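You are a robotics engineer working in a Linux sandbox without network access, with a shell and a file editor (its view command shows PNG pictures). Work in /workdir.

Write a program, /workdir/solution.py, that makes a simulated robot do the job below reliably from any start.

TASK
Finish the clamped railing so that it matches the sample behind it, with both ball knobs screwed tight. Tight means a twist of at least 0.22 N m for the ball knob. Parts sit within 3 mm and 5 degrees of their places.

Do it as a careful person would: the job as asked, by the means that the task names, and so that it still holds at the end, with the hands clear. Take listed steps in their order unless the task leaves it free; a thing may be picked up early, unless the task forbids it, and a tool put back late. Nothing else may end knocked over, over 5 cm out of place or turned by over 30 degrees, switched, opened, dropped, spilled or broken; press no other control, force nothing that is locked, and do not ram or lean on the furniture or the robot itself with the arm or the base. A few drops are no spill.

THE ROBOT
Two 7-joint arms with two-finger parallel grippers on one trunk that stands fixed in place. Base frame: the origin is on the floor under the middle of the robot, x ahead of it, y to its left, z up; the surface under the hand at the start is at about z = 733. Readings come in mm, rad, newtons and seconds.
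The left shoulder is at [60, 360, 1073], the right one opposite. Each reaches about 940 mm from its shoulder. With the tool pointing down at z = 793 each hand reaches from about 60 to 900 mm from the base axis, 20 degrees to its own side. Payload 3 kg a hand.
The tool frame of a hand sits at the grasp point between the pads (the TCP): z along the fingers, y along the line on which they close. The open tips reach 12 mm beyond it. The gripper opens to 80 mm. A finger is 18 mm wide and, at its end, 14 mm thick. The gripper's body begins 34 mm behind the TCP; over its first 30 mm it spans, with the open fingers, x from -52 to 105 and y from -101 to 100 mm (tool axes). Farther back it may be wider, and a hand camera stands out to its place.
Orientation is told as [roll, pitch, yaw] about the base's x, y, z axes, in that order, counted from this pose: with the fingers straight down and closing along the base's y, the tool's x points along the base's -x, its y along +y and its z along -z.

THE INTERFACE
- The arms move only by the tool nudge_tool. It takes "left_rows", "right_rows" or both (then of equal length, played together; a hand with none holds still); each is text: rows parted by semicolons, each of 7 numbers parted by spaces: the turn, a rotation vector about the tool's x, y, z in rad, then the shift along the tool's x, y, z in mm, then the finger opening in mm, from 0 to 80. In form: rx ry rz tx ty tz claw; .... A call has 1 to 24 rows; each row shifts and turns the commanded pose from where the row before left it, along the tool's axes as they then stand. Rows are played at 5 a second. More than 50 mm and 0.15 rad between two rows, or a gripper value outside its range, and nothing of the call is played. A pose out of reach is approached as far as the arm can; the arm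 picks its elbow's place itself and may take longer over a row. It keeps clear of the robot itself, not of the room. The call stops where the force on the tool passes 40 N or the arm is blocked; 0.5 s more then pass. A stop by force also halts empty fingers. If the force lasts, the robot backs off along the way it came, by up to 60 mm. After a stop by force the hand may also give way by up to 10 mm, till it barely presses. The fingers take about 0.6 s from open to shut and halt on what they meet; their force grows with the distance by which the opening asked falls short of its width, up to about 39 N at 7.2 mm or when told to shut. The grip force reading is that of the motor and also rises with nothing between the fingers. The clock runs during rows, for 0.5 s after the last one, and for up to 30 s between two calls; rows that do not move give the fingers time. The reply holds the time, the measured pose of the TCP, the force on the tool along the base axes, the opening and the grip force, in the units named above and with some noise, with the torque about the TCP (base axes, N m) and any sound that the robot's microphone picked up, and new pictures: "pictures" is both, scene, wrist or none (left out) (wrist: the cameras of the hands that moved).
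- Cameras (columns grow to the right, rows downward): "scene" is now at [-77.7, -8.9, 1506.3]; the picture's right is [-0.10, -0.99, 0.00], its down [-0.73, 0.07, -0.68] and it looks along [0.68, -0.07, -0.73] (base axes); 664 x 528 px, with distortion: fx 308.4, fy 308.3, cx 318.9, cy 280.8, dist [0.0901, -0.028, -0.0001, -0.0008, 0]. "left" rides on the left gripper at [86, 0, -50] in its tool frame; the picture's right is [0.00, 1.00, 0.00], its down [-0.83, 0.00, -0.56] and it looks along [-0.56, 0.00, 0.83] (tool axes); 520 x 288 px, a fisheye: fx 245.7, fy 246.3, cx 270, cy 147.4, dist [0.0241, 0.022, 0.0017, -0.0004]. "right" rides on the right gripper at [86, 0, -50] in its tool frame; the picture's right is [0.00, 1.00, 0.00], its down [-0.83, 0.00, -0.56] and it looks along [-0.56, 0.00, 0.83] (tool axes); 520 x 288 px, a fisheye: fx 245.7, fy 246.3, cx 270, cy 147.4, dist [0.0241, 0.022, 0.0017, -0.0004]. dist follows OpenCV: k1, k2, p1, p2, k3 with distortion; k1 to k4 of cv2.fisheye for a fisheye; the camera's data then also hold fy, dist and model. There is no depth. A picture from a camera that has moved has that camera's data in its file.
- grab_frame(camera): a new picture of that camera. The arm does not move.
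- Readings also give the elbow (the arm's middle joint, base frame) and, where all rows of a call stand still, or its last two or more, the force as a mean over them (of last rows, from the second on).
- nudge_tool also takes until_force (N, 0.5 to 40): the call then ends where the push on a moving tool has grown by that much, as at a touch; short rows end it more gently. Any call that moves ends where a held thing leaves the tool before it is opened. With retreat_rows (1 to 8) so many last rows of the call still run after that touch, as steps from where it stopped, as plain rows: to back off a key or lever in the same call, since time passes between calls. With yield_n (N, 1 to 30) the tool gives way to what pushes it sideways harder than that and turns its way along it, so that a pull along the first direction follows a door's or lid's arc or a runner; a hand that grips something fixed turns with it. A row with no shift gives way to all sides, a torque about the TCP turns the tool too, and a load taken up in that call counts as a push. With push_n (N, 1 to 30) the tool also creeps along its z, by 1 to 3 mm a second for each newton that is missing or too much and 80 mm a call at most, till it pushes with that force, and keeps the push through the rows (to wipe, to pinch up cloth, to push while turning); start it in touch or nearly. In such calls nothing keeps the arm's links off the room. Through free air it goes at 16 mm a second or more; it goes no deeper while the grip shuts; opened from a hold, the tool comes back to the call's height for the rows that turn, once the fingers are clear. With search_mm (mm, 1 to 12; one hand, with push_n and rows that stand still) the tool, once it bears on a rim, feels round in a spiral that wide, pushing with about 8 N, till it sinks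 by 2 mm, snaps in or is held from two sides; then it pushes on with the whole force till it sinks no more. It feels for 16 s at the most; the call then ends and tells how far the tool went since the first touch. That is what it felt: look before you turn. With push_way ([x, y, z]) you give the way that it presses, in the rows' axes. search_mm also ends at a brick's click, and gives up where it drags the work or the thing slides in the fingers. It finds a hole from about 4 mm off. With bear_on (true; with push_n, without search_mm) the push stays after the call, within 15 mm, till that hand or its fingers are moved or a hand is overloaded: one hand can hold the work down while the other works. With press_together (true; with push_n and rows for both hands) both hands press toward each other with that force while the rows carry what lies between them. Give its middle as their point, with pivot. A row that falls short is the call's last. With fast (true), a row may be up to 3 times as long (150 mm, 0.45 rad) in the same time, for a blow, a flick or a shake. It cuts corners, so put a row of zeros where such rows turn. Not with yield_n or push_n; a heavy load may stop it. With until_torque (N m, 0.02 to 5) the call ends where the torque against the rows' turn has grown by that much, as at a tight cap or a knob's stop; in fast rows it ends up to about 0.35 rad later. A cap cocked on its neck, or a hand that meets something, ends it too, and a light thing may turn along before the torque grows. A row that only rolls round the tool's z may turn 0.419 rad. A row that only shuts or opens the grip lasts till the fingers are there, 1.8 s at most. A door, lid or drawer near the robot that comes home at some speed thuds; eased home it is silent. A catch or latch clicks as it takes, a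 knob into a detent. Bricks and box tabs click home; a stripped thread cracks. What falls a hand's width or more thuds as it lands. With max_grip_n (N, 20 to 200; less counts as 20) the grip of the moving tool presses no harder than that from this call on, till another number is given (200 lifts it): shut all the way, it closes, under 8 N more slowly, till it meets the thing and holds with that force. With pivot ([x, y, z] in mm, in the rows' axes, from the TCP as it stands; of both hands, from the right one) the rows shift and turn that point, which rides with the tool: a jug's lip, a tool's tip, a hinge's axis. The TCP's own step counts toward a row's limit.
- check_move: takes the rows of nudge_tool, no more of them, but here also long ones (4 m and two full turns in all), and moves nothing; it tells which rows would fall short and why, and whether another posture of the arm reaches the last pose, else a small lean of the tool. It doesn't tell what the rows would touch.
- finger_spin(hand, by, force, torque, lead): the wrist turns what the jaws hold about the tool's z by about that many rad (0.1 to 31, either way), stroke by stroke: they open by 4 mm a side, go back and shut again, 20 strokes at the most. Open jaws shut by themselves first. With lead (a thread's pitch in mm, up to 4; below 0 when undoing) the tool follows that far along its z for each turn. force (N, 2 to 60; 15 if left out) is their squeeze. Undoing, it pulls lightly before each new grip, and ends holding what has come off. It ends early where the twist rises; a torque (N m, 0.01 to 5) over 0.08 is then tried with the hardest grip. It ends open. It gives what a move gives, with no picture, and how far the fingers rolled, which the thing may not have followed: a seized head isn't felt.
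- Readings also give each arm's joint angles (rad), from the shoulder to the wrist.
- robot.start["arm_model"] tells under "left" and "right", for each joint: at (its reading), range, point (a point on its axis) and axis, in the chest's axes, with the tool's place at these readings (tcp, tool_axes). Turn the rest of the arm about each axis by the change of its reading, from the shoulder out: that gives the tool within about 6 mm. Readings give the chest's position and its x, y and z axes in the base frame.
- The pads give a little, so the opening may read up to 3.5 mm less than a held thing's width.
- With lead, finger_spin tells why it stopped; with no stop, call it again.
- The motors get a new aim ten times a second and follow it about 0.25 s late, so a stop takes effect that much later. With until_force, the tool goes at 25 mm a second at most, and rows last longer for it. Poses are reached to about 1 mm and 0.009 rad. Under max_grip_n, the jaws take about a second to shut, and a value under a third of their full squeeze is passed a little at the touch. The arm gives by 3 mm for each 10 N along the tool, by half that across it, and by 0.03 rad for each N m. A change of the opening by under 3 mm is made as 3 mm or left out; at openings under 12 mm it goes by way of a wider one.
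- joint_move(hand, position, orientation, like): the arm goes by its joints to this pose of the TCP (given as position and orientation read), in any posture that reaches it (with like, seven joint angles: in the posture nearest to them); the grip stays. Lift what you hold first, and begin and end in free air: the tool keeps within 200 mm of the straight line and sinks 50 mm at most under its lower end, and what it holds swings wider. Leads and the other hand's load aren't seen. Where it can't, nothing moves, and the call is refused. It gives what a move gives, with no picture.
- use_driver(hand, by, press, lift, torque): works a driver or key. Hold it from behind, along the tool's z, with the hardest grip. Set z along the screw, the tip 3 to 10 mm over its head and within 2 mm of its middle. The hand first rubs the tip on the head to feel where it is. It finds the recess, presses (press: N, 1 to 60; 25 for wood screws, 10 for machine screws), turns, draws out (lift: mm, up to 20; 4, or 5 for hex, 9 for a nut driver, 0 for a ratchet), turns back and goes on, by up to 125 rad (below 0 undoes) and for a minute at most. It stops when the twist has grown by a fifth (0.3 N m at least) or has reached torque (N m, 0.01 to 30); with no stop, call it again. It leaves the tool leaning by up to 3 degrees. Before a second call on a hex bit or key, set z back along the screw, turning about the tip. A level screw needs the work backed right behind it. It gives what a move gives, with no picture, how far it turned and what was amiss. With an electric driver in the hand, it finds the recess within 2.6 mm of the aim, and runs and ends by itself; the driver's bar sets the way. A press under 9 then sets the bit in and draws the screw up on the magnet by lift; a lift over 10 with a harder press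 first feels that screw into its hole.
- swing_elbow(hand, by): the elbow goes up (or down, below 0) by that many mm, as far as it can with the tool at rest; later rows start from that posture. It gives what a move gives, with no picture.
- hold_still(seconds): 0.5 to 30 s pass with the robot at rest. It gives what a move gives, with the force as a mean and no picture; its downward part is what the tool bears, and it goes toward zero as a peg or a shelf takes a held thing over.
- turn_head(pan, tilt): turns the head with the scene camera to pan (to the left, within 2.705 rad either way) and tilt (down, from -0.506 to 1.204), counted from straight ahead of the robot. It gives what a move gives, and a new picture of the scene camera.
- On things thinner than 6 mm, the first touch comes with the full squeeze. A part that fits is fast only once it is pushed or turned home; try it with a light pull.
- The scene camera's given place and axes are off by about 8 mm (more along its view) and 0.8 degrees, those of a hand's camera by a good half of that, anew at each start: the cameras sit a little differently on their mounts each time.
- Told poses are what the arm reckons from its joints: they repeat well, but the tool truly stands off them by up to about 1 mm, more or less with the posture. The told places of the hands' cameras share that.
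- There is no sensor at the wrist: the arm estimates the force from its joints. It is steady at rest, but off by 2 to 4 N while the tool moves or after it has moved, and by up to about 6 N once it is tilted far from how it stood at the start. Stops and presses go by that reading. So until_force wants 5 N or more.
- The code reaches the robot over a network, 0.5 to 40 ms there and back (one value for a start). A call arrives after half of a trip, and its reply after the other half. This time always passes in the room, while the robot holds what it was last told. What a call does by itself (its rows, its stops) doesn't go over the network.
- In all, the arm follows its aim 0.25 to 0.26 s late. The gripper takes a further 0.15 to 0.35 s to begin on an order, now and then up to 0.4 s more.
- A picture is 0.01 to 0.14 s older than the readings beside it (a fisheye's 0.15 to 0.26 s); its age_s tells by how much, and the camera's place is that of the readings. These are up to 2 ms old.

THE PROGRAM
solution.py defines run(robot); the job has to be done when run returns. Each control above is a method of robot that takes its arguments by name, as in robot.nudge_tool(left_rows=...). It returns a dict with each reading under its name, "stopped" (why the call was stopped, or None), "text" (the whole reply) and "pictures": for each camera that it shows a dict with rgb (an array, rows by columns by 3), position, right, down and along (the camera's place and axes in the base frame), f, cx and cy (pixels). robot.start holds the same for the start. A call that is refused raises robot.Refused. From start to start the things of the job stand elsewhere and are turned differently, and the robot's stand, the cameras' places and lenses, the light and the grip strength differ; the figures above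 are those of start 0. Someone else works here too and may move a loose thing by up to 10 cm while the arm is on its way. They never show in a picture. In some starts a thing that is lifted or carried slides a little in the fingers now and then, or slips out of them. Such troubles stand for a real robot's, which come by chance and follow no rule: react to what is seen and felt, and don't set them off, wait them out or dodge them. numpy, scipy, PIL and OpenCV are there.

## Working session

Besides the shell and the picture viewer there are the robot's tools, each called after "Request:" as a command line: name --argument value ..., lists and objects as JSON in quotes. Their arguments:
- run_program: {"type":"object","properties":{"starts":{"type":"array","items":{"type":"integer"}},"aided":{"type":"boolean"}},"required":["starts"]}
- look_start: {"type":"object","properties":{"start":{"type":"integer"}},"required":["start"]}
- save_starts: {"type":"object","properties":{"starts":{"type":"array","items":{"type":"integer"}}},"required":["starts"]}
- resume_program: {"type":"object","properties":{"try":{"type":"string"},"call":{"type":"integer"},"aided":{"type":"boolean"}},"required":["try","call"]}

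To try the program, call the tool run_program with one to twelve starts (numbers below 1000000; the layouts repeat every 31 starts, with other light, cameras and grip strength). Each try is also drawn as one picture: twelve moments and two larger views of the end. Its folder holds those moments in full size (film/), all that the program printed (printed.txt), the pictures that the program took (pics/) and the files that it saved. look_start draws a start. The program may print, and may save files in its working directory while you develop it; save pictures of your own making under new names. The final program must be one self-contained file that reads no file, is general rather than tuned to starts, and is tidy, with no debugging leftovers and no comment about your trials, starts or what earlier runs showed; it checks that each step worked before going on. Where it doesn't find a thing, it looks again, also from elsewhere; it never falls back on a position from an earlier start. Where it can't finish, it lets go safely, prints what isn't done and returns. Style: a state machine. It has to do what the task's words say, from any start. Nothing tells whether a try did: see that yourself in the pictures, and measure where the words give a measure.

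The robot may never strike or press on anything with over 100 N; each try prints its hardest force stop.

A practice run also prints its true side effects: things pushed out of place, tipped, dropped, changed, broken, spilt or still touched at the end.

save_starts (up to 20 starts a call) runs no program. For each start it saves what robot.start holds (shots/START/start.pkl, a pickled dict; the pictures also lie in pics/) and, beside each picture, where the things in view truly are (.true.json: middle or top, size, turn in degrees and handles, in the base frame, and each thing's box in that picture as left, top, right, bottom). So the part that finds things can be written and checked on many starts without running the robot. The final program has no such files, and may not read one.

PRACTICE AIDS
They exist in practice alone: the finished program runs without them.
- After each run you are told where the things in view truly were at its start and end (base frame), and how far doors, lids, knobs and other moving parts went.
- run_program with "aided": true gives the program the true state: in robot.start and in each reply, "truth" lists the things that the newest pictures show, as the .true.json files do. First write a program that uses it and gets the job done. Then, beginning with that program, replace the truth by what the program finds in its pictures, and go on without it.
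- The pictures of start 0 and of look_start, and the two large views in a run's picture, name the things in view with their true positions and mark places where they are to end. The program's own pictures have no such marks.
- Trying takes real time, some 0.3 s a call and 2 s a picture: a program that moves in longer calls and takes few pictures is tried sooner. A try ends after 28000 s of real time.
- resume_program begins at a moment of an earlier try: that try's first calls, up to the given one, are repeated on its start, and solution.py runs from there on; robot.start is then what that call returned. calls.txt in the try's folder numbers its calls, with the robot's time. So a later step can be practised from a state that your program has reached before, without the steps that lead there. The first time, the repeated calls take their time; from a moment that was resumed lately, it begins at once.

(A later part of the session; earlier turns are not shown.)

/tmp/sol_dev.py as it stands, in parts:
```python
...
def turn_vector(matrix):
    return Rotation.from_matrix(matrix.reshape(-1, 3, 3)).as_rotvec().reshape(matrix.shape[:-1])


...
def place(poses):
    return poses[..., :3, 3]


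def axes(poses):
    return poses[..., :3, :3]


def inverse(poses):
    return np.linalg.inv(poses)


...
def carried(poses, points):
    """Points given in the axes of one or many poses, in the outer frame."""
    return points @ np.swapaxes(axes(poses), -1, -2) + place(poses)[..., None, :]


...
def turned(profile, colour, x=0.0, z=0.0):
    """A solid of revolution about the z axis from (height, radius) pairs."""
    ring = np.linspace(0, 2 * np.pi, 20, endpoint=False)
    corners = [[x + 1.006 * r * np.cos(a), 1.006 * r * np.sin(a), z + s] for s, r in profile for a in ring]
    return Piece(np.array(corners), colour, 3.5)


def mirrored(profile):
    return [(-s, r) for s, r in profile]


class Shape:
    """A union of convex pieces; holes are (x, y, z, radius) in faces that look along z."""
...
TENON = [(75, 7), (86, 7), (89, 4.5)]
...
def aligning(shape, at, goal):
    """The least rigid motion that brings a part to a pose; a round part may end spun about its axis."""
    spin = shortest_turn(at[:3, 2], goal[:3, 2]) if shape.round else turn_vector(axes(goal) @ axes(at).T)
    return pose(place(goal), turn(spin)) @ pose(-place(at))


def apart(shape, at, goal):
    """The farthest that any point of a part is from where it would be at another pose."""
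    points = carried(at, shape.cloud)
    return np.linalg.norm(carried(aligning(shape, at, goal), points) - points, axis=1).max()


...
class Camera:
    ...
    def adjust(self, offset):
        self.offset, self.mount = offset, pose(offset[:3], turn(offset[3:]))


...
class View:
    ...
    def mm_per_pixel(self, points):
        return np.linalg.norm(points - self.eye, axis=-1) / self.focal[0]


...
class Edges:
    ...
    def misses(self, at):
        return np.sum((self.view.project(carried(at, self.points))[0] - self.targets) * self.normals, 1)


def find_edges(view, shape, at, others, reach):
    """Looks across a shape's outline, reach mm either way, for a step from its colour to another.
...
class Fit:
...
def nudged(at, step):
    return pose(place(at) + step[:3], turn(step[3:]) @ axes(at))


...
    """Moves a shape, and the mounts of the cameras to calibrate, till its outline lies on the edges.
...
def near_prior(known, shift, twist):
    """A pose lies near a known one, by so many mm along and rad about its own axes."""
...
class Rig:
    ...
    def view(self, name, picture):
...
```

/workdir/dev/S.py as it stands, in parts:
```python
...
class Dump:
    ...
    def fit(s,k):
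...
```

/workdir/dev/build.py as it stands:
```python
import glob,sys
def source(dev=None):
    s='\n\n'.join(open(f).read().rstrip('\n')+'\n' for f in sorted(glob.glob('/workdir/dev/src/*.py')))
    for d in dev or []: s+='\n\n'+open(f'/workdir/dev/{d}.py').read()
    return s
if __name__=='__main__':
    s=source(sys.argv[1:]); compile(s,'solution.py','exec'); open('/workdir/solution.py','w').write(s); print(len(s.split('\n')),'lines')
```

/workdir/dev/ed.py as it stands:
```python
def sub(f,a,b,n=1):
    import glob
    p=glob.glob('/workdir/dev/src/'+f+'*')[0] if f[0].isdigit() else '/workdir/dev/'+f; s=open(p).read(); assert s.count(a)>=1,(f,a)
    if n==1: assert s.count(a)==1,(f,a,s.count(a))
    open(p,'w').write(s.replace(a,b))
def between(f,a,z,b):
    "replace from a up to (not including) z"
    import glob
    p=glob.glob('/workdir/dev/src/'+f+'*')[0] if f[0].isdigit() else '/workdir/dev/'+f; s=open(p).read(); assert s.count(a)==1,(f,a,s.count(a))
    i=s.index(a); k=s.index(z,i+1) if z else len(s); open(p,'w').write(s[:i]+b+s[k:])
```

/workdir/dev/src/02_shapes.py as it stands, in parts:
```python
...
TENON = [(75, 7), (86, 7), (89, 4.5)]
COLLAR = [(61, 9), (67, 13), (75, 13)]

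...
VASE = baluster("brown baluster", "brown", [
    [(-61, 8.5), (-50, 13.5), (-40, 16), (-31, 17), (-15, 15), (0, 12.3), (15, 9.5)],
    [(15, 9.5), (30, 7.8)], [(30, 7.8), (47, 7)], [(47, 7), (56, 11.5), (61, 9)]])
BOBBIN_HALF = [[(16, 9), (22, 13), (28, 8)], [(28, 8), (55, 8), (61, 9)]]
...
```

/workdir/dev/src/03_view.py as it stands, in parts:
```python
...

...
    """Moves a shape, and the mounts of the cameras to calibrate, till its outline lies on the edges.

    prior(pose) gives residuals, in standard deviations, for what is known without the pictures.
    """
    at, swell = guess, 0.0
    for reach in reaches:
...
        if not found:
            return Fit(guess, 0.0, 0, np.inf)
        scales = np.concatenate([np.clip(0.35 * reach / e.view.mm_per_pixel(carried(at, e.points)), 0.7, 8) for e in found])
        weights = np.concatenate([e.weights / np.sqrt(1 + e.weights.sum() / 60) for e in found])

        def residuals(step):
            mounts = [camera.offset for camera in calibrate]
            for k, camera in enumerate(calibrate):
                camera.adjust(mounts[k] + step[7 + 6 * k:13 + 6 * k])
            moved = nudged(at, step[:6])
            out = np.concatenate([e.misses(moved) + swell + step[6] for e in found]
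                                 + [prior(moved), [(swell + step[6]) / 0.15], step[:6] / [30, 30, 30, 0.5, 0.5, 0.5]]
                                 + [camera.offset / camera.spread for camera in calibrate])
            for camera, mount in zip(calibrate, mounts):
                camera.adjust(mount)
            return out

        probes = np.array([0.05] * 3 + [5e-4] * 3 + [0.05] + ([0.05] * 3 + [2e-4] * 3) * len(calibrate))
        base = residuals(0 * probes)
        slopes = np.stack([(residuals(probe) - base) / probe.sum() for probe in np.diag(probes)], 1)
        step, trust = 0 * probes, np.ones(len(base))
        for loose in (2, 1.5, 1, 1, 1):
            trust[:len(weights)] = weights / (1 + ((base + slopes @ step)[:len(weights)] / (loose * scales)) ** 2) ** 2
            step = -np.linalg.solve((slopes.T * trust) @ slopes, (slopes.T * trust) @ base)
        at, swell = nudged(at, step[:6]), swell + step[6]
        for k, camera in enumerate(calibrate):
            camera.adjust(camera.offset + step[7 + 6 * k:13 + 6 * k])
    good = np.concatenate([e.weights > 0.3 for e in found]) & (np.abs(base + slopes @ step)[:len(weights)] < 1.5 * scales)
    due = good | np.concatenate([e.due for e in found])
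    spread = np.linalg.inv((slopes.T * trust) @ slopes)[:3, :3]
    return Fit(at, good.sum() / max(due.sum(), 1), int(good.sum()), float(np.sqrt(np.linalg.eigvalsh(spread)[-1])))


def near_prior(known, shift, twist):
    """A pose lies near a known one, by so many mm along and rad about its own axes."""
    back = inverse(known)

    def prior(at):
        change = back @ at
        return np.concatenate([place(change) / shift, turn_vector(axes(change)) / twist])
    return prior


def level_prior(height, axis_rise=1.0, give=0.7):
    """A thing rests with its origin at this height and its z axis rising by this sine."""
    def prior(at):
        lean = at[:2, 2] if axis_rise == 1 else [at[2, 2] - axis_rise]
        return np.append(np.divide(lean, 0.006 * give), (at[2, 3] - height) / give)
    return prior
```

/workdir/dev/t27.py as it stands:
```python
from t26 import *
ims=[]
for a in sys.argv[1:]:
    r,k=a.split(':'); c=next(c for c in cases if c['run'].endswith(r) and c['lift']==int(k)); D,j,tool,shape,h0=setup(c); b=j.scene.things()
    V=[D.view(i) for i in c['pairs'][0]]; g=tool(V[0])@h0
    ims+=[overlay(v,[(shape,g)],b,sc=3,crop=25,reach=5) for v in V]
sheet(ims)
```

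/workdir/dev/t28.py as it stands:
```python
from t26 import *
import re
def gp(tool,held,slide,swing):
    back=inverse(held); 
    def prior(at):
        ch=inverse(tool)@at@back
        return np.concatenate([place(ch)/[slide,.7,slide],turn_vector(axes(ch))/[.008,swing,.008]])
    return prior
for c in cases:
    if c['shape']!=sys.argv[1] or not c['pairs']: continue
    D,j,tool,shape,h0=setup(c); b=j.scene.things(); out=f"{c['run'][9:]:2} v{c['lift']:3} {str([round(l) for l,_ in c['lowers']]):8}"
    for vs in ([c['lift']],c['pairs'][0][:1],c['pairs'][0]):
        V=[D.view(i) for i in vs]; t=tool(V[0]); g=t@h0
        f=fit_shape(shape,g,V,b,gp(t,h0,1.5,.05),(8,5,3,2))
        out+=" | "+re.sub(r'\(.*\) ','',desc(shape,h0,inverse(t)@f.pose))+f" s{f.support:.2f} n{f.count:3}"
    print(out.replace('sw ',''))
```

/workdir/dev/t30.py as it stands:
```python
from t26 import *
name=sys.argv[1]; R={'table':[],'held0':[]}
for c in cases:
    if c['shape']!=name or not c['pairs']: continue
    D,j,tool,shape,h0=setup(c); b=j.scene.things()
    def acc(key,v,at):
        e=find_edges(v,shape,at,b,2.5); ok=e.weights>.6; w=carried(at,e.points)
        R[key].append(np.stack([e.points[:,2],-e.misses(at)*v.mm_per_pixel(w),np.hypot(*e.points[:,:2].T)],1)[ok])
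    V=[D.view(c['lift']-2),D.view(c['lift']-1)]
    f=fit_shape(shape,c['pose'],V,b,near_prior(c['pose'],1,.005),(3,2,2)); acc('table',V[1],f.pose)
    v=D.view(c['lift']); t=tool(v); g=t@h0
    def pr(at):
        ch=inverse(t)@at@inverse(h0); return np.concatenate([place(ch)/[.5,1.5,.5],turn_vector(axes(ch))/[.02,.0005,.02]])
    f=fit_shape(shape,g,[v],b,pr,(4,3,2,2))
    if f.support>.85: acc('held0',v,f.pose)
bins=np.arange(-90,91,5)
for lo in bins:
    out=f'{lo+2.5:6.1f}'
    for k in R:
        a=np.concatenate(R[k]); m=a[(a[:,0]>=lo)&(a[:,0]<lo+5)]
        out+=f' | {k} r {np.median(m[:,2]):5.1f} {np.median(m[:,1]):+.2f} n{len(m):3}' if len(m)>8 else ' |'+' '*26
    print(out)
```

```bash
cd /workdir/dev; export OMP_NUM_THREADS=1 OPENBLAS_NUM_THREADS=1; python3 - <<'E'
from ed import *
sub('02','COLLAR = [(61, 9), (67, 13), (75, 13)]','COLLAR = [(61, 8.3), (68, 12.8), (75, 12.9)]')
sub('02','''    [(-61, 8.5), (-50, 13.5), (-40, 16), (-31, 17), (-15, 15), (0, 12.3), (15, 9.5)],
    [(15, 9.5), (30, 7.8)], [(30, 7.8), (47, 7)], [(47, 7), (56, 11.5), (61, 9)]])''','''    [(-61, 8.3), (-50, 13.2), (-40, 15.6), (-31, 16.8), (-15, 14.9), (0, 12.3), (15, 9.8)],
    [(15, 9.8), (28, 7.9)], [(28, 7.9), (47, 7.1)], [(47, 7.1), (55.5, 11.5), (61, 8.3)]])''')
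E
python3 t30.py VASE | awk 'NF>3' | cut -c1-62 > /tmp/a.txt; python3 t30.py BOBBIN | awk 'NF>3' | cut -c1-62 > /tmp/b.txt; paste /tmp/a.txt /tmp/b.txt | sed 's/table//g; s/held0//g; s/  */ /g'
```

```text
 -87.5 | r 7.0 -0.38 n 15 | 	 -72.5 | r 13.0 +0.15 n 36 | r 12.8 +0.25 n239
 -72.5 | r 12.8 +0.09 n157 | 	 -67.5 | r 12.7 +0.31 n161 | r 12.7 +0.21 n158
 -67.5 | r 12.7 -0.50 n231 | 	 -57.5 | r 8.9 -0.61 n 10 | 
 -57.5 | r 10.8 -0.12 n 81 | 	 -52.5 | r 8.8 +1.39 n 30 | r 8.8 +0.32 n 32
 -52.5 | r 12.5 -0.21 n 76 | 	 -47.5 | r 8.7 +1.41 n 49 | r 8.7 -0.29 n 41
 -47.5 | r 13.7 -0.19 n100 | r 13.7 -0.12 n 23	 -42.5 | r 8.6 +1.54 n 42 | r 8.6 +0.21 n 68
 -42.5 | r 15.3 -0.20 n155 | r 15.3 -0.27 n 67	 -27.5 | r 8.1 +0.86 n 10 | 
 -37.5 | r 15.9 -0.11 n175 | r 16.3 -0.19 n108	 -22.5 | r 12.9 +0.30 n174 | r 12.9 +0.23 n159
 -32.5 | r 16.7 -0.12 n199 | r 16.7 +0.00 n169	 -7.5 | r 13.9 -0.21 n141 | r 13.9 -0.23 n111
 -27.5 | r 16.3 -0.18 n163 | r 16.3 -0.10 n127	 -2.5 | r 14.1 -0.31 n 52 | r 14.1 -0.29 n 41
 -22.5 | r 15.9 -0.08 n 82 | r 15.9 -0.09 n 66	 2.5 | r 14.1 -0.17 n104 | r 14.1 -0.20 n 82
 -17.5 | r 15.4 -0.07 n164 | r 15.2 -0.09 n147	 7.5 | r 13.9 -0.11 n143 | r 13.9 -0.09 n113
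 -12.5 | r 14.7 +0.02 n 82 | r 14.7 -0.14 n 74	 22.5 | r 12.9 +0.04 n204 | r 12.9 +0.08 n182
 -7.5 | r 13.6 +0.05 n162 | r 13.8 -0.15 n152	 27.5 | r 8.1 +0.25 n 9 | 
 -2.5 | r 13.0 +0.02 n 81 | r 13.0 -0.18 n 79	 32.5 | r 8.2 -0.15 n 10 | r 8.2 -0.25 n 37
 2.5 | r 12.1 -0.01 n162 | r 11.9 -0.19 n159	 37.5 | r 8.3 -0.32 n 45 | r 8.3 -0.45 n 41
 7.5 | r 11.3 +0.05 n 82 | r 11.3 -0.18 n 80	 42.5 | r 8.6 -0.60 n 95 | r 8.6 -0.62 n 83
 12.5 | r 10.1 +0.05 n163 | r 10.4 -0.21 n160	 47.5 | r 8.7 -0.81 n 45 | r 8.7 -0.81 n 42
 17.5 | r 9.7 +0.03 n328 | r 9.7 -0.20 n320	 52.5 | r 8.8 -0.86 n 45 | r 8.8 -0.95 n 42
 22.5 | r 8.7 -0.09 n 82 | r 8.7 -0.45 n 80	 57.5 | r 8.9 +1.16 n 71 | r 8.9 +0.18 n 87
 27.5 | r 7.9 +0.04 n313 | r 7.9 -0.15 n306	 62.5 | | r 9.5 +1.72 n 33
 32.5 | r 7.7 +0.08 n 82 | r 7.7 -0.18 n 79	 67.5 | r 12.7 +0.45 n173 | r 11.7 +1.52 n 41
 37.5 | r 7.5 +0.02 n 82 | r 7.5 -0.19 n 80	 72.5 | r 13.0 -0.11 n 48 | 
 42.5 | r 7.4 +0.10 n 81 | r 7.4 -0.21 n 79	 77.5 | r 12.8 +0.08 n144 | r 12.8 +0.08 n 18
 47.5 | r 7.2 +0.15 n209 | r 7.2 -0.20 n213	 82.5 | r 7.0 +0.01 n 45 | r 7.0 -0.09 n 51
 52.5 | r 9.4 +0.01 n163 | r 9.4 +0.23 n159	 87.5 | r 5.8 -0.05 n280 | r 5.8 -0.14 n 53
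 57.5 | r 10.8 -0.44 n176 | r 10.8 +0.00 n164	
 62.5 | r 9.5 -0.11 n101 | r 9.5 -0.30 n 86	
 67.5 | r 12.7 -0.23 n179 | 	
 72.5 | r 13.0 -0.28 n 82 | 	
 77.5 | r 12.8 +0.03 n266 | r 12.8 +0.03 n110	
 82.5 | r 7.0 -0.01 n154 | r 7.0 -0.04 n 98	
 87.5 | r 4.5 -0.04 n463 | r 4.5 -0.08 n275	
```

```bash
cd /workdir/dev; export OMP_NUM_THREADS=1 OPENBLAS_NUM_THREADS=1; python3 - <<'E'
from ed import *
between('02','TENON = ','BALL = ','''TENON = [(75, 7), (86, 7), (89, 4.5)]


def baluster(name, colour, both_ends, between):
    ends = [turned(TENON, "pale"), turned(mirrored(TENON), "pale")]
    runs = both_ends + [mirrored(run) for run in both_ends] + between
    return Shape(name, ends + [turned(run, colour) for run in runs], round_=True)


VASE = baluster("brown baluster", "brown", [[(61, 8.3), (68.5, 12.8), (75, 12.9)]], [
    [(-61, 8.3), (-50, 13.1), (-40, 15.5), (-31, 16.7), (-15, 14.8), (0, 12.2), (15, 9.7)],
    [(15, 9.7), (27, 7.9)], [(27, 7.9), (47, 7.1)], [(47, 7.1), (55, 11.5), (61, 8.3)]])
BOBBIN = baluster("teal baluster", "teal", [[(16, 9), (22, 13), (28, 8)], [(28, 8), (55, 8)], [(55, 8), (67, 13), (75, 13)]],
                  [[(-16, 9), (-8, 13.8), (8, 13.8), (16, 9)]])
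''')
E
python3 t30.py BOBBIN | awk 'NF>3' | cut -c1-62 | sed 's/table//g; s/held0//g; s/  */ /g' | paste - - ; python3 t28.py VASE | cut -c1-200 | awk '{print}' | sed 's/d\[[^]]*\]//g; s/ s[01]\.[0-9]* n *[0-9]*//g' | paste - - ; python3 t28.py BOBBIN
```

```text
 -72.5 | r 13.1 -0.01 n 36 | r 12.9 +0.11 n257	 -67.5 | r 12.9 +0.05 n167 | r 12.9 -0.12 n188
 -57.5 | r 9.9 -0.34 n 10 | 	 -52.5 | r 8.0 +0.24 n 11 | 
 -47.5 | r 8.0 +1.60 n 35 | r 8.0 +0.20 n 63	 -42.5 | r 8.0 +1.92 n 22 | r 8.0 +0.43 n 43
 -37.5 | r 8.0 +0.13 n 11 | r 8.0 +1.35 n 31	 -27.5 | r 8.0 +0.87 n 10 | 
 -22.5 | r 12.9 +0.28 n180 | r 12.9 +0.22 n186	 -7.5 | r 13.7 -0.17 n137 | r 13.7 -0.07 n122
 -2.5 | r 13.9 -0.17 n 52 | r 13.9 -0.09 n 46	 2.5 | r 13.9 -0.00 n103 | r 13.9 -0.02 n 94
 7.5 | r 13.7 +0.07 n141 | r 13.7 +0.10 n128	 22.5 | r 12.9 +0.07 n210 | r 12.9 +0.04 n213
 27.5 | r 8.0 +0.38 n 9 | 	 32.5 | r 8.0 +0.05 n 9 | r 8.0 -0.10 n 39
 37.5 | r 8.0 -0.11 n 92 | r 8.0 -0.17 n 86	 42.5 | r 8.0 -0.17 n 46 | r 8.0 -0.19 n 44
 47.5 | r 8.0 -0.21 n 91 | r 8.0 -0.21 n 90	 52.5 | r 8.0 +0.15 n 41 | r 8.0 -0.23 n 45
 57.5 | r 9.9 -0.07 n 88 | r 8.7 -0.30 n126	 62.5 | r 11.2 +0.29 n 46 | r 11.2 +0.17 n 30
 67.5 | r 12.9 +0.03 n162 | 	 72.5 | r 13.1 -0.22 n 48 | 
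 77.5 | r 12.9 +0.03 n143 | r 12.9 +0.03 n 23	 82.5 | r 7.0 +0.03 n 43 | r 7.0 -0.07 n 56
 87.5 | r 5.8 -0.02 n279 | r 5.8 -0.13 n 64	
0  v 36 [0]      | +0.005  | +0.000  | +0.002 	0  v 44 [0]      | -0.019  | -0.009  | -0.009 
0  v 58 [-1]     | -0.001  | -0.006  | +0.002 	12 v109 [13, 13, 0] | +0.007  | +0.004  | -0.008 
12 v129 [-1]     | +0.004  | -0.008  | -0.008 	12 v143 [14, 13, 0] | +0.002  | +0.004  | -0.003 
13 v 48 [0]      | +0.005  | -0.002  | -0.012 	13 v 56 [-1]     | -0.118  | -0.121  | -0.123 
13 v 64 [0]      | +0.018  | +0.011  | +0.020 	16 v 46 [13, 8, 8, 13, 16, 12] | +0.005  | -0.001  | -0.000 
16 v101 [1]      | -0.001  | -0.003  | -0.002 	16 v113 [0]      | -0.009  | -0.003  | -0.005 
16 v127 [0]      | -0.011  | -0.003  | -0.020 	19 v121 [0]      | +0.001  | +0.002  | +0.006 
19 v129 [-1]     | +0.002  | -0.008  | -0.001 	19 v137 [-1]     | -0.001  | -0.006  | -0.001 
20 v 82 [0]      | -0.000  | +0.001  | +0.002 	20 v 90 [0]      | +0.005  | +0.001  | -0.001 
20 v 98 [0]      | +0.003  | +0.002  | -0.005 	24 v 46 [0]      | +0.005  | +0.008  | +0.011 
24 v 54 [0]      | -0.005  | -0.047  | -0.053 	24 v 85 [-1]     | -0.003  | -0.007  | +0.013 
26 v 51 [13, 0]  | -0.001  | -0.002  | -0.008 	26 v100 [0]      | -0.002  | -0.013  | -0.015 
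26 v114 [0]      | -0.007  | -0.004  | -0.003 	28 v 38 [0]      | +0.006  | -0.028  | +0.002 
28 v 52 [0]      | +0.005  | +0.000  | +0.002 	28 v 83 [-1]     | +0.005  | +0.009  | +0.022 
3  v 32 [0]      | +0.006  | +0.005  | +0.016 	3  v 40 [0]      | -0.017  | -0.015  | -0.021 
3  v 54 [0]      | +0.002  | -0.006  | -0.005 	4  v 61 [0]      | -0.005  | -0.008  | -0.005 
4  v 69 [1]      | -0.002  | -0.003  | +0.008 	4  v 83 [-2]     | +0.000  | -0.003  | +0.024 
5  v 28 [14, 14, 0] | -0.005  | -0.006  | -0.006 	5  v 50 [0]      | -0.004  | -0.063  | -0.061 
5  v 66 [13, 13, 13, 13, 14, 13] | +0.005  | -0.094  | -0.097 	5  v 95 [0]      | -0.000  | -0.010  | -0.011 
0  v 39 [0]      | -0.004  | +0.003  | -0.004 	0  v 47 [-1]     | -0.001  | -0.001  | -0.003 
0  v 61 [0]      | -0.002  | -0.003  | -0.002 	
0  v 66 [-1]     | +0.007 d[+0.1 -0.4 -0.4] s0.95 n 83 | +0.011 d[+0.2 -0.4 -0.4] s0.95 n 82 | +0.011 d[+0.0 -0.4 -0.4] s0.86 n173
0  v 74 [0]      | +0.005 d[-0.0 -0.1 -0.5] s0.96 n 81 | +0.008 d[+0.0 -0.2 -0.6] s0.98 n 82 | +0.011 d[-0.4 -0.2 -1.1] s0.92 n183
12 v155 [0]      | +0.003 d[-0.1 +0.0 -0.8] s0.98 n 63 | +0.007 d[+0.2 -0.0 -0.9] s0.99 n 81 | +0.007 d[+0.2 -0.1 -1.0] s0.79 n146
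12 v163 [0]      | +0.006 d[-0.7 -0.5 -1.1] s0.96 n 88 | +0.006 d[-0.1 -0.4 -0.5] s0.95 n 83 | +0.007 d[-0.1 -0.5 -0.6] s0.90 n172
13 v 72 [0]      | +0.007 d[-0.1 -0.4 -0.8] s0.95 n 88 | +0.012 d[+0.3 -0.4 -0.9] s0.90 n 83 | +0.011 d[+0.2 -0.4 -0.9] s0.88 n174
13 v 80 [-1]     | +0.009 d[-0.2 -0.8 -0.6] s0.94 n 85 | +0.011 d[-0.1 -0.8 -0.4] s0.92 n 85 | +0.012 d[-0.0 -0.8 -0.4] s0.86 n176
16 v135 [0]      | +0.002 d[-0.4 -0.0 -0.3] s0.96 n 70 | +0.007 d[-0.7 -0.1 -0.7] s0.93 n 91 | +0.006 d[-0.3 -0.1 +0.2] s0.89 n197
16 v143 [0]      | +0.015 d[+0.7 -0.8 -0.1] s0.90 n114 | +0.021 d[+0.5 -0.7 -0.6] s0.89 n111 | +0.018 d[+0.9 -0.8 +0.7] s0.87 n213
19 v145 [0]      | +0.003 d[-0.1 -0.1 -0.4] s0.95 n 60 | +0.009 d[+0.3 -0.1 -0.2] s0.94 n 79 | +0.012 d[-0.1 -0.1 -0.7] s0.91 n174
19 v153 [0]      | +0.003 d[-0.5 +0.3 -0.5] s0.97 n 91 | +0.005 d[-0.3 +0.3 -0.2] s0.96 n 89 | +0.005 d[-0.2 +0.3 -0.0] s0.91 n189
20 v106 [0]      | +0.006 d[+0.5 -1.2 -0.9] s0.96 n 79 | +0.009 d[+0.4 -1.2 -0.8] s0.95 n 78 | +0.007 d[+0.7 -1.2 -0.2] s0.92 n198
20 v114 [0]      | +0.009 d[-0.4 -0.3 -0.8] s0.95 n 82 | +0.012 d[-0.3 -0.3 -0.6] s0.95 n 81 | +0.015 d[-0.7 -0.3 -1.2] s0.92 n180
24 v 95 [-1]     | +0.008 d[-0.0 -0.2 -0.7] s0.99 n 67 | +0.012 d[-0.1 -0.2 -0.6] s0.94 n 88 | +0.011 d[+0.2 -0.2 -0.3] s0.74 n167
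24 v103 [-2]     | +0.007 d[-0.6 +0.2 -1.3] s0.96 n 91 | +0.009 d[-0.1 +0.2 -0.7] s0.92 n 84 | +0.010 d[-0.2 +0.1 -1.1] s0.88 n196
26 v139 [0]      | +0.002 d[-0.1 +0.1 -1.1] s0.95 n 84 | +0.008 d[+0.3 +0.2 -1.0] s0.94 n 82 | +0.008 d[+0.1 +0.2 -1.2] s0.85 n173
26 v147 [-1]     | +0.027 d[-0.3 +0.2 -0.6] s1.00 n 96 | +0.029 d[-0.3 +0.3 -0.7] s0.96 n 87 | +0.014 d[-0.7 +0.3 +0.1] s0.91 n164
28 v 91 [0]      | +0.005 d[+0.1 -0.8 +0.3] s0.95 n 90 | +0.008 d[+0.2 -0.9 +0.3] s0.96 n 87 | +0.010 d[+0.2 -0.8 +0.4] s0.88 n175
28 v 99 [-1]     | +0.007 d[-0.2 -0.2 -0.2] s0.97 n 86 | +0.011 d[-0.3 -0.2 -0.3] s0.94 n 84 | +0.010 d[-0.2 -0.2 -0.0] s0.91 n185
3  v 62 [0]      | +0.009 d[-0.3 +0.4 -0.6] s0.95 n 56 | +0.011 d[+0.0 +0.3 -0.4] s0.92 n 83 | +0.014 d[+0.6 +0.4 -0.0] s0.56 n122
3  v 70 [-1]     | +0.007 d[+0.1 +0.7 -0.2] s0.91 n 80 | +0.008 d[+0.1 +0.7 -0.1] s0.92 n 81 | +0.007 d[+0.5 +0.7 +0.4] s0.88 n178
4  v 93 [-2]     | +0.003 d[+0.5 -0.4 +0.3] s0.99 n 80 | +0.007 d[+0.7 -0.4 +0.2] s0.93 n 75 | +0.008 d[+0.1 -0.4 -0.3] s0.62 n121
4  v108 [-2]     | +0.007 d[+0.8 -1.0 -0.5] s0.94 n 79 | +0.008 d[+1.0 -0.9 -0.2] s0.93 n 78 | +0.009 d[+0.6 -0.9 -0.7] s0.60 n117
5  v161 [0]      | +0.011 d[+0.6 -0.4 -1.1] s0.95 n 84 | +0.015 d[+0.6 -0.5 -1.1] s0.94 n 84 | +0.013 d[+1.2 -0.4 -0.4] s0.87 n185
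5  v179 [0]      | +0.023 d[-0.2 -0.3 +1.6] s0.99 n 86 | -0.031 d[+1.0 -0.3 +2.7] s0.93 n 88 | -0.052 d[+1.3 -0.3 +1.3] s0.80 n148
0  v 69 [1]      | +0.006 d[+1.2 +0.6 -0.9] s0.98 n 83 | +0.010 d[+1.2 +0.5 -1.1] s0.95 n 81 | +0.010 d[+1.0 +0.5 -1.2] s0.91 n181
0  v 77 [0]      | +0.008 d[+0.2 -0.1 -1.1] s0.98 n 82 | +0.010 d[+0.3 -0.1 -1.0] s0.99 n 83 | +0.010 d[+0.1 -0.1 -1.2] s0.90 n184
```

```bash
cd /workdir/dev; export OMP_NUM_THREADS=1 OPENBLAS_NUM_THREADS=1; python3 - <<'E'
from ed import *
sub('02','[[(16, 9), (22, 13), (28, 8)], [(28, 8), (55, 8)], [(55, 8), (67, 13), (75, 13)]]','[[(16, 9), (22, 13.1), (28, 7.9)], [(28, 7.9), (55, 7.9)], [(55, 7.9), (67, 13), (75, 13)]]')
E
sed -i 's/sc=3,crop=25,reach=5/sc=3,crop=25,reach=2.5/; s/for v in V\]/for v in V[1:]]/' t27.py; python3 t27.py start3:62 start4:93 start4:108 start24:95 start12:155 start26:139
```

```text
(no output)
```

View /workdir/dev/a.png

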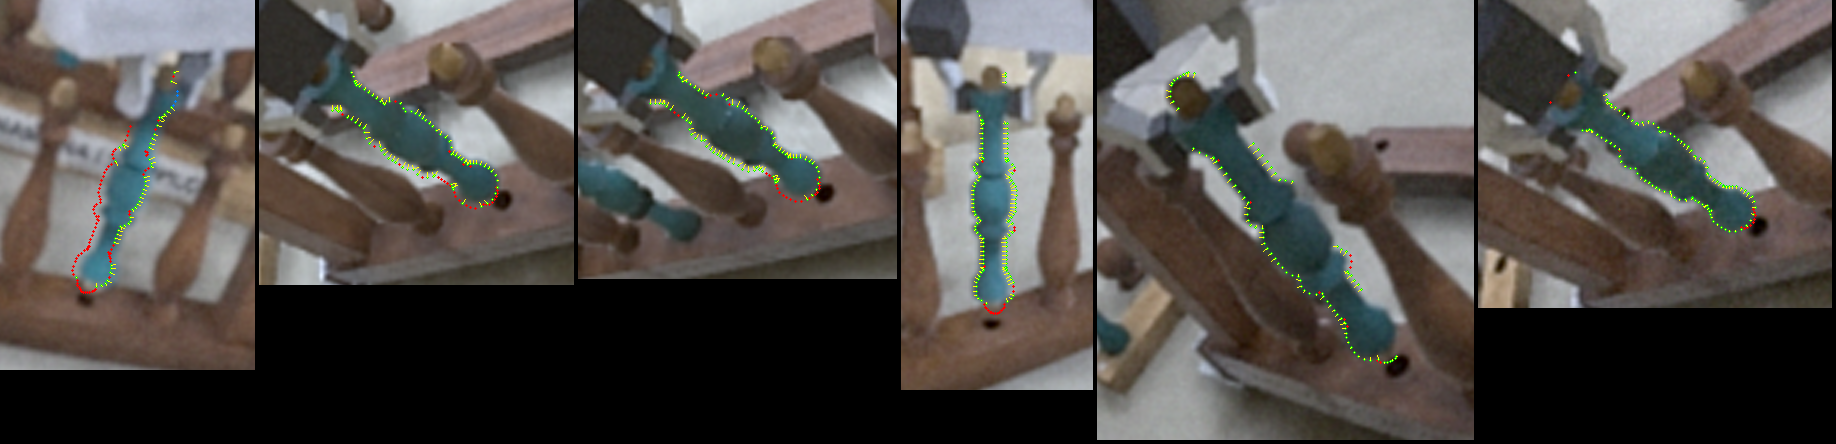

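```bash
cd /workdir/dev; export OMP_NUM_THREADS=1 OPENBLAS_NUM_THREADS=1; python3 - <<'E'
from ed import *
between('03','def fit_shape(','def near_prior','''def fit_shape(shape, guess, views, others, prior, reaches=(12, 7, 4, 2.5), calibrate=()):
    """Moves a shape, and the mounts of the cameras to calibrate, till its outline lies on the edges.

    prior(pose) gives residuals, in standard deviations, for what is known without the pictures.
    Blur lets the outline swell or shrink a little in each view, the more the smaller the shape is in it.
    """
    at, probes = guess, np.array([0.05] * 3 + [5e-4] * 3 + ([0.05] * 3 + [2e-4] * 3) * len(calibrate))
    for reach in reaches:
        found = [e for e in (find_edges(view, shape, at, others, reach) for view in views) if len(e.points)]
        if not found:
            return Fit(guess, 0.0, 0, np.inf)
        grains = [e.view.mm_per_pixel(carried(at, e.points)) for e in found]
        scales = np.clip(0.35 * reach / np.concatenate(grains), 0.7, 8)
        weights = np.concatenate([e.weights / np.sqrt(1 + e.weights.sum() / 60) for e in found])
        mounts = [camera.offset for camera in calibrate]

        def residuals(step):
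            for camera, mount, change in zip(calibrate, mounts, step[6:].reshape(-1, 6)):
                camera.adjust(mount + change)
            moved = nudged(at, step[:6])
            return np.concatenate([e.misses(moved) for e in found] + [prior(moved)] + [c.offset / c.spread for c in calibrate])

        base = residuals(0 * probes)
        slopes = np.stack([(residuals(probe) - base) / probe.sum() for probe in np.diag(probes)], 1)
        swells = np.repeat(np.diag([np.clip(0.5 * g.mean() ** 2, 0.15, 0.5) for g in grains]), [len(g) for g in grains], axis=0)
        slopes = np.hstack([slopes, np.pad(swells, ((0, len(base) - len(swells)), (0, 0)))])
        damping = np.diag([1e-3] * 3 + [4] * 3 + [0] * 6 * len(calibrate) + [1] * len(found))
        left, trust = base, np.ones(len(base))
        for loose in (2, 1.5, 1, 1, 1):
            trust[:len(weights)] = weights / (1 + (left[:len(weights)] / (loose * scales)) ** 2) ** 2
            spread = np.linalg.inv((slopes.T * trust) @ slopes + damping)
            step = -spread @ (slopes.T * trust) @ base
            left = base + slopes @ step
        residuals(step[:len(probes)])
        at = nudged(at, step[:6])
    good = np.concatenate([e.weights > 0.3 for e in found]) & (np.abs(left[:len(weights)]) < 1.5 * scales)
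    due = good | np.concatenate([e.due for e in found])
    return Fit(at, good.sum() / max(due.sum(), 1), int(good.sum()), float(np.sqrt(np.linalg.eigvalsh(spread[:3, :3])[-1])))


''')
sub('03','''def level_prior(''','''def grip_prior(tool, known, slide, swing):
    """A held part lies near a known pose, but for sliding between the pads and swinging about their axis."""
    def prior(at):
        change = inverse(tool) @ at @ inverse(known) @ tool
        return np.concatenate([place(change) / [slide, 0.7, slide], turn_vector(axes(change)) / [0.008, swing, 0.008]])
    return prior


def level_prior(''')
E
python3 t28.py BOBBIN | sed 's/d\[[^]]*\]//g; s/ n *[0-9]*//g' | paste - -;  python3 t28.py VASE | sed 's/d\[[^]]*\]//g; s/ n *[0-9]*//g' | paste - -; python3 t28.py RAIL; python3 t28.py KNOB
```

```text
0  v 66 [-1]     | +0.006  s0.95 | +0.010  s0.98 | +0.008  s0.89	0  v 74 [0]      | +0.004  s0.96 | +0.007  s0.98 | +0.008  s0.91
12 v155 [0]      | +0.004  s0.98 | +0.005  s0.99 | +0.007  s0.82	12 v163 [0]      | +0.005  s0.96 | +0.006  s0.95 | +0.007  s0.93
13 v 72 [0]      | +0.006  s0.97 | +0.012  s0.91 | +0.011  s0.88	13 v 80 [-1]     | +0.009  s0.97 | +0.012  s0.93 | +0.012  s0.88
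16 v135 [0]      | +0.001  s0.99 | +0.007  s0.92 | +0.006  s0.88	16 v143 [0]      | +0.015  s0.91 | +0.019  s0.89 | +0.016  s0.87
19 v145 [0]      | +0.002  s0.95 | +0.008  s0.93 | +0.009  s0.89	19 v153 [0]      | +0.002  s0.98 | +0.004  s0.95 | +0.005  s0.92
20 v106 [0]      | +0.004  s0.96 | +0.010  s0.95 | +0.005  s0.91	20 v114 [0]      | +0.008  s0.94 | +0.011  s0.97 | +0.014  s0.93
24 v 95 [-1]     | +0.007  s0.99 | +0.012  s0.94 | +0.010  s0.69	24 v103 [-2]     | +0.005  s0.97 | +0.009  s0.92 | +0.007  s0.89
26 v139 [0]      | +0.000  s0.95 | +0.006  s0.95 | +0.007  s0.87	26 v147 [-1]     | +0.021  s0.99 | +0.025  s0.96 | +0.015  s0.89
28 v 91 [0]      | +0.005  s0.97 | +0.008  s0.95 | +0.005  s0.89	28 v 99 [-1]     | +0.006  s0.97 | +0.010  s0.94 | +0.009  s0.91
3  v 62 [0]      | +0.008  s0.95 | +0.010  s0.95 | +0.007  s0.61	3  v 70 [-1]     | +0.006  s0.92 | +0.007  s0.94 | +0.007  s0.89
4  v 93 [-2]     | +0.002  s0.96 | +0.007  s0.94 | +0.007  s0.67	4  v108 [-2]     | +0.005  s0.93 | +0.007  s0.93 | +0.008  s0.64
5  v161 [0]      | +0.010  s0.97 | +0.014  s0.97 | +0.013  s0.89	5  v179 [0]      | +0.018  s0.98 | -0.039  s0.89 | -0.055  s0.82
0  v 69 [1]      | +0.004  s0.98 | +0.009  s0.95 | +0.009  s0.90	0  v 77 [0]      | +0.007  s0.99 | +0.009  s1.00 | +0.009  s0.90
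0  v 36 [0]      | +0.005  s1.00 | +0.000  s0.97 | +0.002  s0.82	0  v 44 [0]      | -0.019  s0.99 | -0.009  s0.93 | -0.009  s0.78
0  v 58 [-1]     | -0.001  s1.00 | -0.006  s0.96 | -0.004  s0.81	12 v109 [13, 13, 0] | +0.007  s1.00 | +0.004  s0.94 | -0.004  s0.82
12 v129 [-1]     | +0.004  s0.99 | -0.008  s0.93 | -0.007  s0.78	12 v143 [14, 13, 0] | +0.002  s1.00 | +0.004  s1.00 | -0.002  s0.86
13 v 48 [0]      | +0.005  s0.98 | -0.002  s0.96 | -0.012  s0.86	13 v 56 [-1]     | -0.119  s0.95 | -0.121  s0.89 | -0.124  s0.84
13 v 64 [0]      | +0.018  s0.99 | +0.011  s0.98 | +0.018  s0.82	16 v 46 [13, 8, 8, 13, 16, 12] | +0.005  s1.00 | -0.001  s0.91 | +0.000  s0.79
16 v101 [1]      | -0.001  s1.00 | -0.003  s0.93 | -0.002  s0.75	16 v113 [0]      | -0.009  s0.96 | -0.003  s0.99 | -0.004  s0.88
16 v127 [0]      | -0.011  s1.00 | -0.003  s0.93 | -0.016  s0.86	19 v121 [0]      | +0.001  s1.00 | +0.002  s0.98 | +0.005  s0.91
19 v129 [-1]     | +0.002  s0.98 | -0.008  s0.90 | -0.001  s0.82	19 v137 [-1]     | -0.001  s0.99 | -0.006  s0.94 | -0.002  s0.87
20 v 82 [0]      | -0.000  s0.99 | +0.001  s0.98 | +0.002  s0.90	20 v 90 [0]      | +0.005  s0.97 | +0.001  s1.00 | -0.002  s0.82
20 v 98 [0]      | +0.003  s0.99 | +0.002  s0.97 | -0.003  s0.85	24 v 46 [0]      | +0.005  s0.96 | +0.008  s0.98 | +0.013  s0.93
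24 v 54 [0]      | -0.005  s0.97 | -0.047  s0.94 | -0.056  s0.90	24 v 85 [-1]     | -0.003  s0.97 | -0.007  s0.93 | +0.013  s0.89
26 v 51 [13, 0]  | -0.001  s1.00 | -0.002  s0.99 | -0.008  s0.86	26 v100 [0]      | -0.002  s0.99 | -0.013  s0.98 | -0.014  s0.82
26 v114 [0]      | -0.007  s0.89 | -0.004  s0.91 | -0.001  s0.76	28 v 38 [0]      | +0.006  s0.92 | -0.028  s0.84 | -0.003  s0.84
28 v 52 [0]      | +0.005  s0.99 | +0.000  s0.95 | +0.002  s0.87	28 v 83 [-1]     | +0.005  s0.97 | +0.009  s0.98 | +0.023  s0.82
3  v 32 [0]      | +0.006  s0.99 | +0.005  s0.97 | +0.011  s0.91	3  v 40 [0]      | -0.017  s0.93 | -0.016  s0.97 | -0.020  s0.97
3  v 54 [0]      | +0.002  s1.00 | -0.006  s0.98 | -0.002  s0.91	4  v 61 [0]      | -0.005  s0.96 | -0.008  s0.90 | -0.011  s0.88
4  v 69 [1]      | -0.002  s1.00 | -0.003  s0.98 | +0.002  s0.75	4  v 83 [-2]     | +0.000  s0.94 | -0.003  s0.94 | +0.012  s0.79
5  v 28 [14, 14, 0] | -0.005  s1.00 | -0.006  s0.98 | -0.006  s0.98	5  v 50 [0]      | -0.004  s0.99 | -0.063  s0.98 | -0.062  s0.90
5  v 66 [13, 13, 13, 13, 14, 13] | +0.005  s0.98 | -0.094  s0.99 | -0.099  s0.84	5  v 95 [0]      | -0.000  s0.99 | -0.010  s0.97 | -0.009  s0.82
0  v 39 [0]      | -0.004  s1.00 | +0.003  s0.99 | -0.002  s0.90	0  v 47 [-1]     | -0.001  s0.99 | -0.001  s0.94 | -0.003  s0.83
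0  v 61 [0]      | -0.002  s1.00 | -0.003  s0.99 | -0.005  s0.86	
0  v 82 [1]      | -0.006 d[+0.0 -1.1 +0.1] s1.00 n 20 | -0.006 d[+0.0 -1.1 +0.2] s1.00 n 26 | -0.008 d[-1.1 -1.2 +0.3] s0.93 n 79
12 v171 [-1]     | -0.005 d[+0.0 -0.6 -0.4] s0.96 n 27 | -0.004 d[+0.0 -0.7 -0.5] s1.00 n 28 | -0.002 d[-3.0 -0.7 -0.6] s0.91 n 83
13 v 88 [-1]     | -0.004 d[-0.0 -0.3 -0.1] s0.96 n 22 | -0.002 d[-0.0 -0.2 +0.1] s1.00 n 22 | +0.002 d[+0.8 -0.3 +0.3] s0.93 n 63
16 v151 [-1]     | -0.001 d[-0.0 +0.3 -0.1] s1.00 n 26 | -0.004 d[-0.0 +0.2 -0.2] s1.00 n 26 | +0.002 d[+0.1 +0.3 +0.0] s0.71 n 45
19 v161 [0]      | -0.004 d[+0.0 -1.1 +0.4] s0.96 n 26 | -0.004 d[+0.0 -1.1 +0.4] s0.96 n 26 | +0.001 d[-1.7 -1.0 +0.0] s0.99 n 80
20 v122 [0]      | -0.002 d[+0.0 -0.2 +0.1] s1.00 n 18 | -0.004 d[+0.0 -0.3 +0.3] s1.00 n 25 | -0.003 d[-0.6 -0.3 +0.1] s0.99 n157
24 v111 [0]      | -0.013 d[+0.0 +0.1 -0.7] s1.00 n 26 | -0.018 d[+0.0 +0.1 -0.9] s1.00 n 26 | -0.015 d[-0.1 +0.1 -0.7] s0.96 n 65
26 v155 [-1]     | -0.001 d[-0.0 +0.4 -0.2] s0.96 n 23 | -0.001 d[-0.0 +0.4 -0.2] s1.00 n 26 | -0.001 d[+0.5 +0.4 -0.2] s0.92 n 87
28 v107 [0]      | -0.005 d[-0.0 +0.2 +1.0] s1.00 n 26 | -0.007 d[-0.0 +0.2 +1.1] s1.00 n 26 | -0.002 d[-1.5 +0.3 +0.7] s0.99 n 92
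3  v 78 [0]      | -0.005 d[-0.0 -0.3 +0.4] s0.96 n 24 | -0.004 d[+0.0 -0.2 +0.3] s1.00 n 25 | -0.007 d[-2.4 -0.3 +0.5] s0.87 n136
4  v116 [-1]     | -0.000 d[-0.0 +1.3 -0.1] s1.00 n 23 | -0.002 d[-0.0 +1.2 -0.2] s1.00 n 24 | -0.001 d[-0.5 +1.2 -0.2] s0.92 n 84
5  v200 [0]      | -0.001 d[+0.0 +0.3 -0.6] s1.00 n 24 | -0.001 d[-0.0 +0.4 -0.6] s1.00 n 22 | +0.000 d[-1.2 +0.4 -0.7] s0.99 n 74
0  v 85 [0]      | -0.006 d[+0.0 +0.2 -0.3] s1.00 n 21 | -0.002 d[-0.0 +0.2 -0.4] s1.00 n 26 | -0.007 d[-0.9 +0.1 -0.1] s0.93 n 82
0  v 90 [7]      | -0.033 d[-0.0 +0.1 +0.3] s1.00 n 20 | +0.000 d[-0.0 -0.0 +0.0] s1.00 n  1 | +0.009 d[-0.5 +0.2 -0.5] s1.00 n 18
0  v 98 [7]      | -0.013 d[+0.1 +0.2 +0.3] s0.92 n 22 | -0.029 d[-0.4 -0.0 +0.3] s0.94 n 16 | -0.030 d[-0.4 -0.0 +0.3] s0.95 n 19
12 v189 [7]      | -0.022 d[+0.0 +0.3 +1.2] s1.00 n 30 | +0.007 d[-0.7 +0.3 +0.7] s1.00 n 15 | +0.009 d[-0.6 +0.3 +0.8] s0.76 n 29
12 v203 [6]      | +0.014 d[+0.1 +0.2 -0.5] s0.71 n 17 | +0.003 d[-0.1 +0.1 -0.0] s0.60 n  3 | -0.006 d[-0.2 +0.1 +0.0] s0.81 n 21
13 v 96 [7]      | +0.009 d[+0.2 -1.3 -0.4] s0.89 n 24 | -0.004 d[+0.1 -1.3 +0.3] s1.00 n 11 | -0.001 d[+0.1 -1.3 +0.2] s0.93 n 26
13 v110 [8]      | -0.027 d[+0.2 -0.0 +0.2] s0.93 n 28 | -0.004 d[-0.1 -0.1 +0.0] s1.00 n 10 | +0.001 d[+0.6 -0.0 +0.7] s0.85 n 23
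16 v159 [8]      | -0.020 d[+0.7 -0.2 +1.0] s1.00 n 29 | -0.001 d[+0.3 -0.1 -0.2] s0.88 n  7 | -0.001 d[+0.3 -0.1 -0.2] s0.88 n  7
16 v167 [6]      | -0.033 d[-0.3 +1.2 +0.4] s0.89 n 25 | -0.002 d[+0.0 +1.0 +1.3] s1.00 n  7 | -0.028 d[-0.0 +1.1 +1.2] s0.97 n 28
19 v179 [9]      | -0.027 d[+0.5 +0.5 +0.4] s1.00 n 30 | +0.000 d[+0.6 +0.5 +0.6] s0.87 n 13 | -0.009 d[+0.6 +0.5 +0.6] s0.94 n 33
19 v187 [8]      | +0.002 d[-0.5 +0.3 +0.4] s1.00 n 13 | -0.015 d[-0.4 +0.4 +0.9] s0.81 n 17 | -0.015 d[-0.4 +0.4 +0.9] s0.82 n 18
20 v130 [8]      | -0.023 d[+0.2 -0.4 +0.0] s1.00 n 22 | -0.015 d[+0.3 -0.3 +0.2] s0.78 n  7 | -0.009 d[+0.6 -0.4 +0.3] s0.96 n 27
20 v138 [7]      | -0.022 d[+0.1 +0.3 +0.3] s1.00 n 22 | -0.011 d[-0.8 +0.2 -0.0] s1.00 n 12 | -0.007 d[-0.2 +0.2 +0.4] s1.00 n 12
24 v119 [8]      | -0.014 d[+1.2 +0.7 +0.9] s0.94 n 30 | -0.008 d[+1.2 +0.8 +1.2] s0.85 n 17 | -0.021 d[+1.3 +0.8 +1.2] s0.95 n 35
24 v127 [8]      | -0.024 d[+0.5 -0.1 +0.9] s0.73 n 22 | -0.009 d[+0.5 +0.0 +0.9] s0.93 n 14 | -0.009 d[+0.5 +0.0 +0.9] s0.93 n 14
26 v163 [6]      | -0.015 d[-0.2 -0.5 +0.8] s1.00 n 17 | -0.013 d[-0.2 -0.4 +1.4] s0.93 n 13 | -0.016 d[-0.2 -0.4 +1.3] s0.91 n 29
26 v187 [7]      | -0.027 d[-0.2 +0.5 +0.3] s0.74 n 17 | -0.019 d[-0.6 +0.7 +0.6] s1.00 n 12 | -0.024 d[-0.6 +0.7 +0.5] s0.94 n 30
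28 v115 [8]      | -0.032 d[+0.5 -0.0 +0.5] s1.00 n 27 | -0.009 d[+0.4 -0.1 +0.3] s1.00 n  9 | +0.018 d[-0.2 -0.1 -0.2] s0.96 n 22
3  v 86 [7]      | -0.021 d[+0.3 +0.4 +1.0] s0.97 n 28 | +0.004 d[-0.1 +0.5 +0.7] s0.92 n 11 | +0.002 d[-0.0 +0.5 +0.7] s0.89 n 24
3  v 94 [6]      | -0.026 d[+0.8 +1.1 +0.4] s0.97 n 28 | -0.000 d[-0.1 +1.0 -0.1] s0.88 n 14 | -0.020 d[-0.0 +1.0 -0.0] s0.74 n 20
4  v124 [8]      | -0.024 d[+0.4 -0.2 +0.6] s1.00 n 24 | -0.025 d[-0.2 -0.2 +0.3] s0.75 n  6 | -0.019 d[-0.1 -0.1 +0.7] s0.81 n 22
4  v132 [7]      | -0.036 d[-1.6 +0.2 -0.7] s0.74 n 26 | -0.009 d[+0.7 +0.6 -0.3] s0.56 n  5 | +0.011 d[+0.6 +0.6 -0.2] s0.81 n 21
5  v218 [6]      | -0.028 d[-0.1 +0.1 +0.8] s1.00 n 21 | -0.000 d[+0.0 +0.0 +0.0] s0.00 n  0 | -0.009 d[+0.2 -0.1 +0.4] s0.95 n 20
5  v232 [8]      | -0.014 d[+0.5 +0.9 -0.0] s0.95 n 21 | +0.008 d[+1.5 +0.8 -0.4] s1.00 n  8 | +0.010 d[+1.3 +0.8 -0.7] s0.90 n 26
0  v 93 [7]      | -0.038 d[+0.1 +0.3 -0.0] s0.95 n 20 | +0.000 d[-0.0 +0.0 -0.0] s0.00 n  0 | +0.000 d[-0.9 +0.1 -0.5] s1.00 n 17
0  v101 [15, 14, 13] | -0.031 d[+0.4 +0.3 +0.7] s0.95 n 21 | -0.026 d[+0.3 +0.3 +0.9] s1.00 n 15 | -0.026 d[+0.3 +0.3 +0.9] s1.00 n 15
```

```bash
cd /workdir/dev; export OMP_NUM_THREADS=1 OPENBLAS_NUM_THREADS=1; cat > t31.py <<'E'
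# replay refit/confirm fits
from S import *
import re
stats={}
for run in sorted(glob.glob(f'/workdir/runs/{sys.argv[1]}_start*')):
    name=run.split('/')[-1]; D=Dump(name)
    for line in open(run+'/log.txt'):
        m=re.search(r'fit#(\d+) (refit|confirm) (\w+) \[.*?\] sup (\S+) n (\d+)',line)
        if not m: continue
        sh,g,p,V,b=D.fit(int(m[1]))
        if m[2]=='confirm': f=fit_shape(sh,g,V,b,near_prior(g,2,.02),(8,5,3,2))
        else:
            def prior(at):
                spin = turn_vector(axes(aligning(sh, g, at)))
                return np.append(spin / [0.01, 0.01, 0.03], (at[2, 3] - g[2, 3]) / 0.7)
            f=fit_shape(sh,g,V,b,prior,(8,5,3,2))
        stats.setdefault((m[2],m[3]),[]).append((f.support,f.count,apart(sh,f.pose,g)))
        if f.support<.66 or f.count<25 or (m[2]=='confirm' and apart(sh,f.pose,g)>3): print(name[4:],m[1],m[2],m[3],'old',m[4],m[5],f'new {f.support:.2f} {f.count} err {f.error:.1f} off {apart(sh,f.pose,g):.1f}')
for k,v in stats.items(): print(k,len(v),np.percentile(v,[5,50,95],axis=0).T.round(2).tolist())
E
python3 t31.py 019
```

```text
Traceback (most recent call last):
  File "/workdir/dev/t31.py", line 10, in <module>
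    sh,g,p,V,b=D.fit(int(m[1]))
               ~~~~~^^^^^^^^^^^
  File "/workdir/dev/S.py", line 79, in fit
    n,g,p,vs,b=s.d['fits'][k]; b=things_of(b); return getattr(sol_dev,n),g,p,[s.view(i) for i in vs],b
                                 ~~~~~~~~~^^^
  File "/workdir/dev/S.py", line 69, in things_of
    sh=next(sh for sh in(FRAME,SAMPLE,VASE,BOBBIN,KNOB,RAIL,LONG_RACK,SHORT_RACK) if len(H)-i>=len(sh.halves) and np.allclose(H[i:i+len(sh.halves)],sh.halves,atol=1))
StopIteration
```

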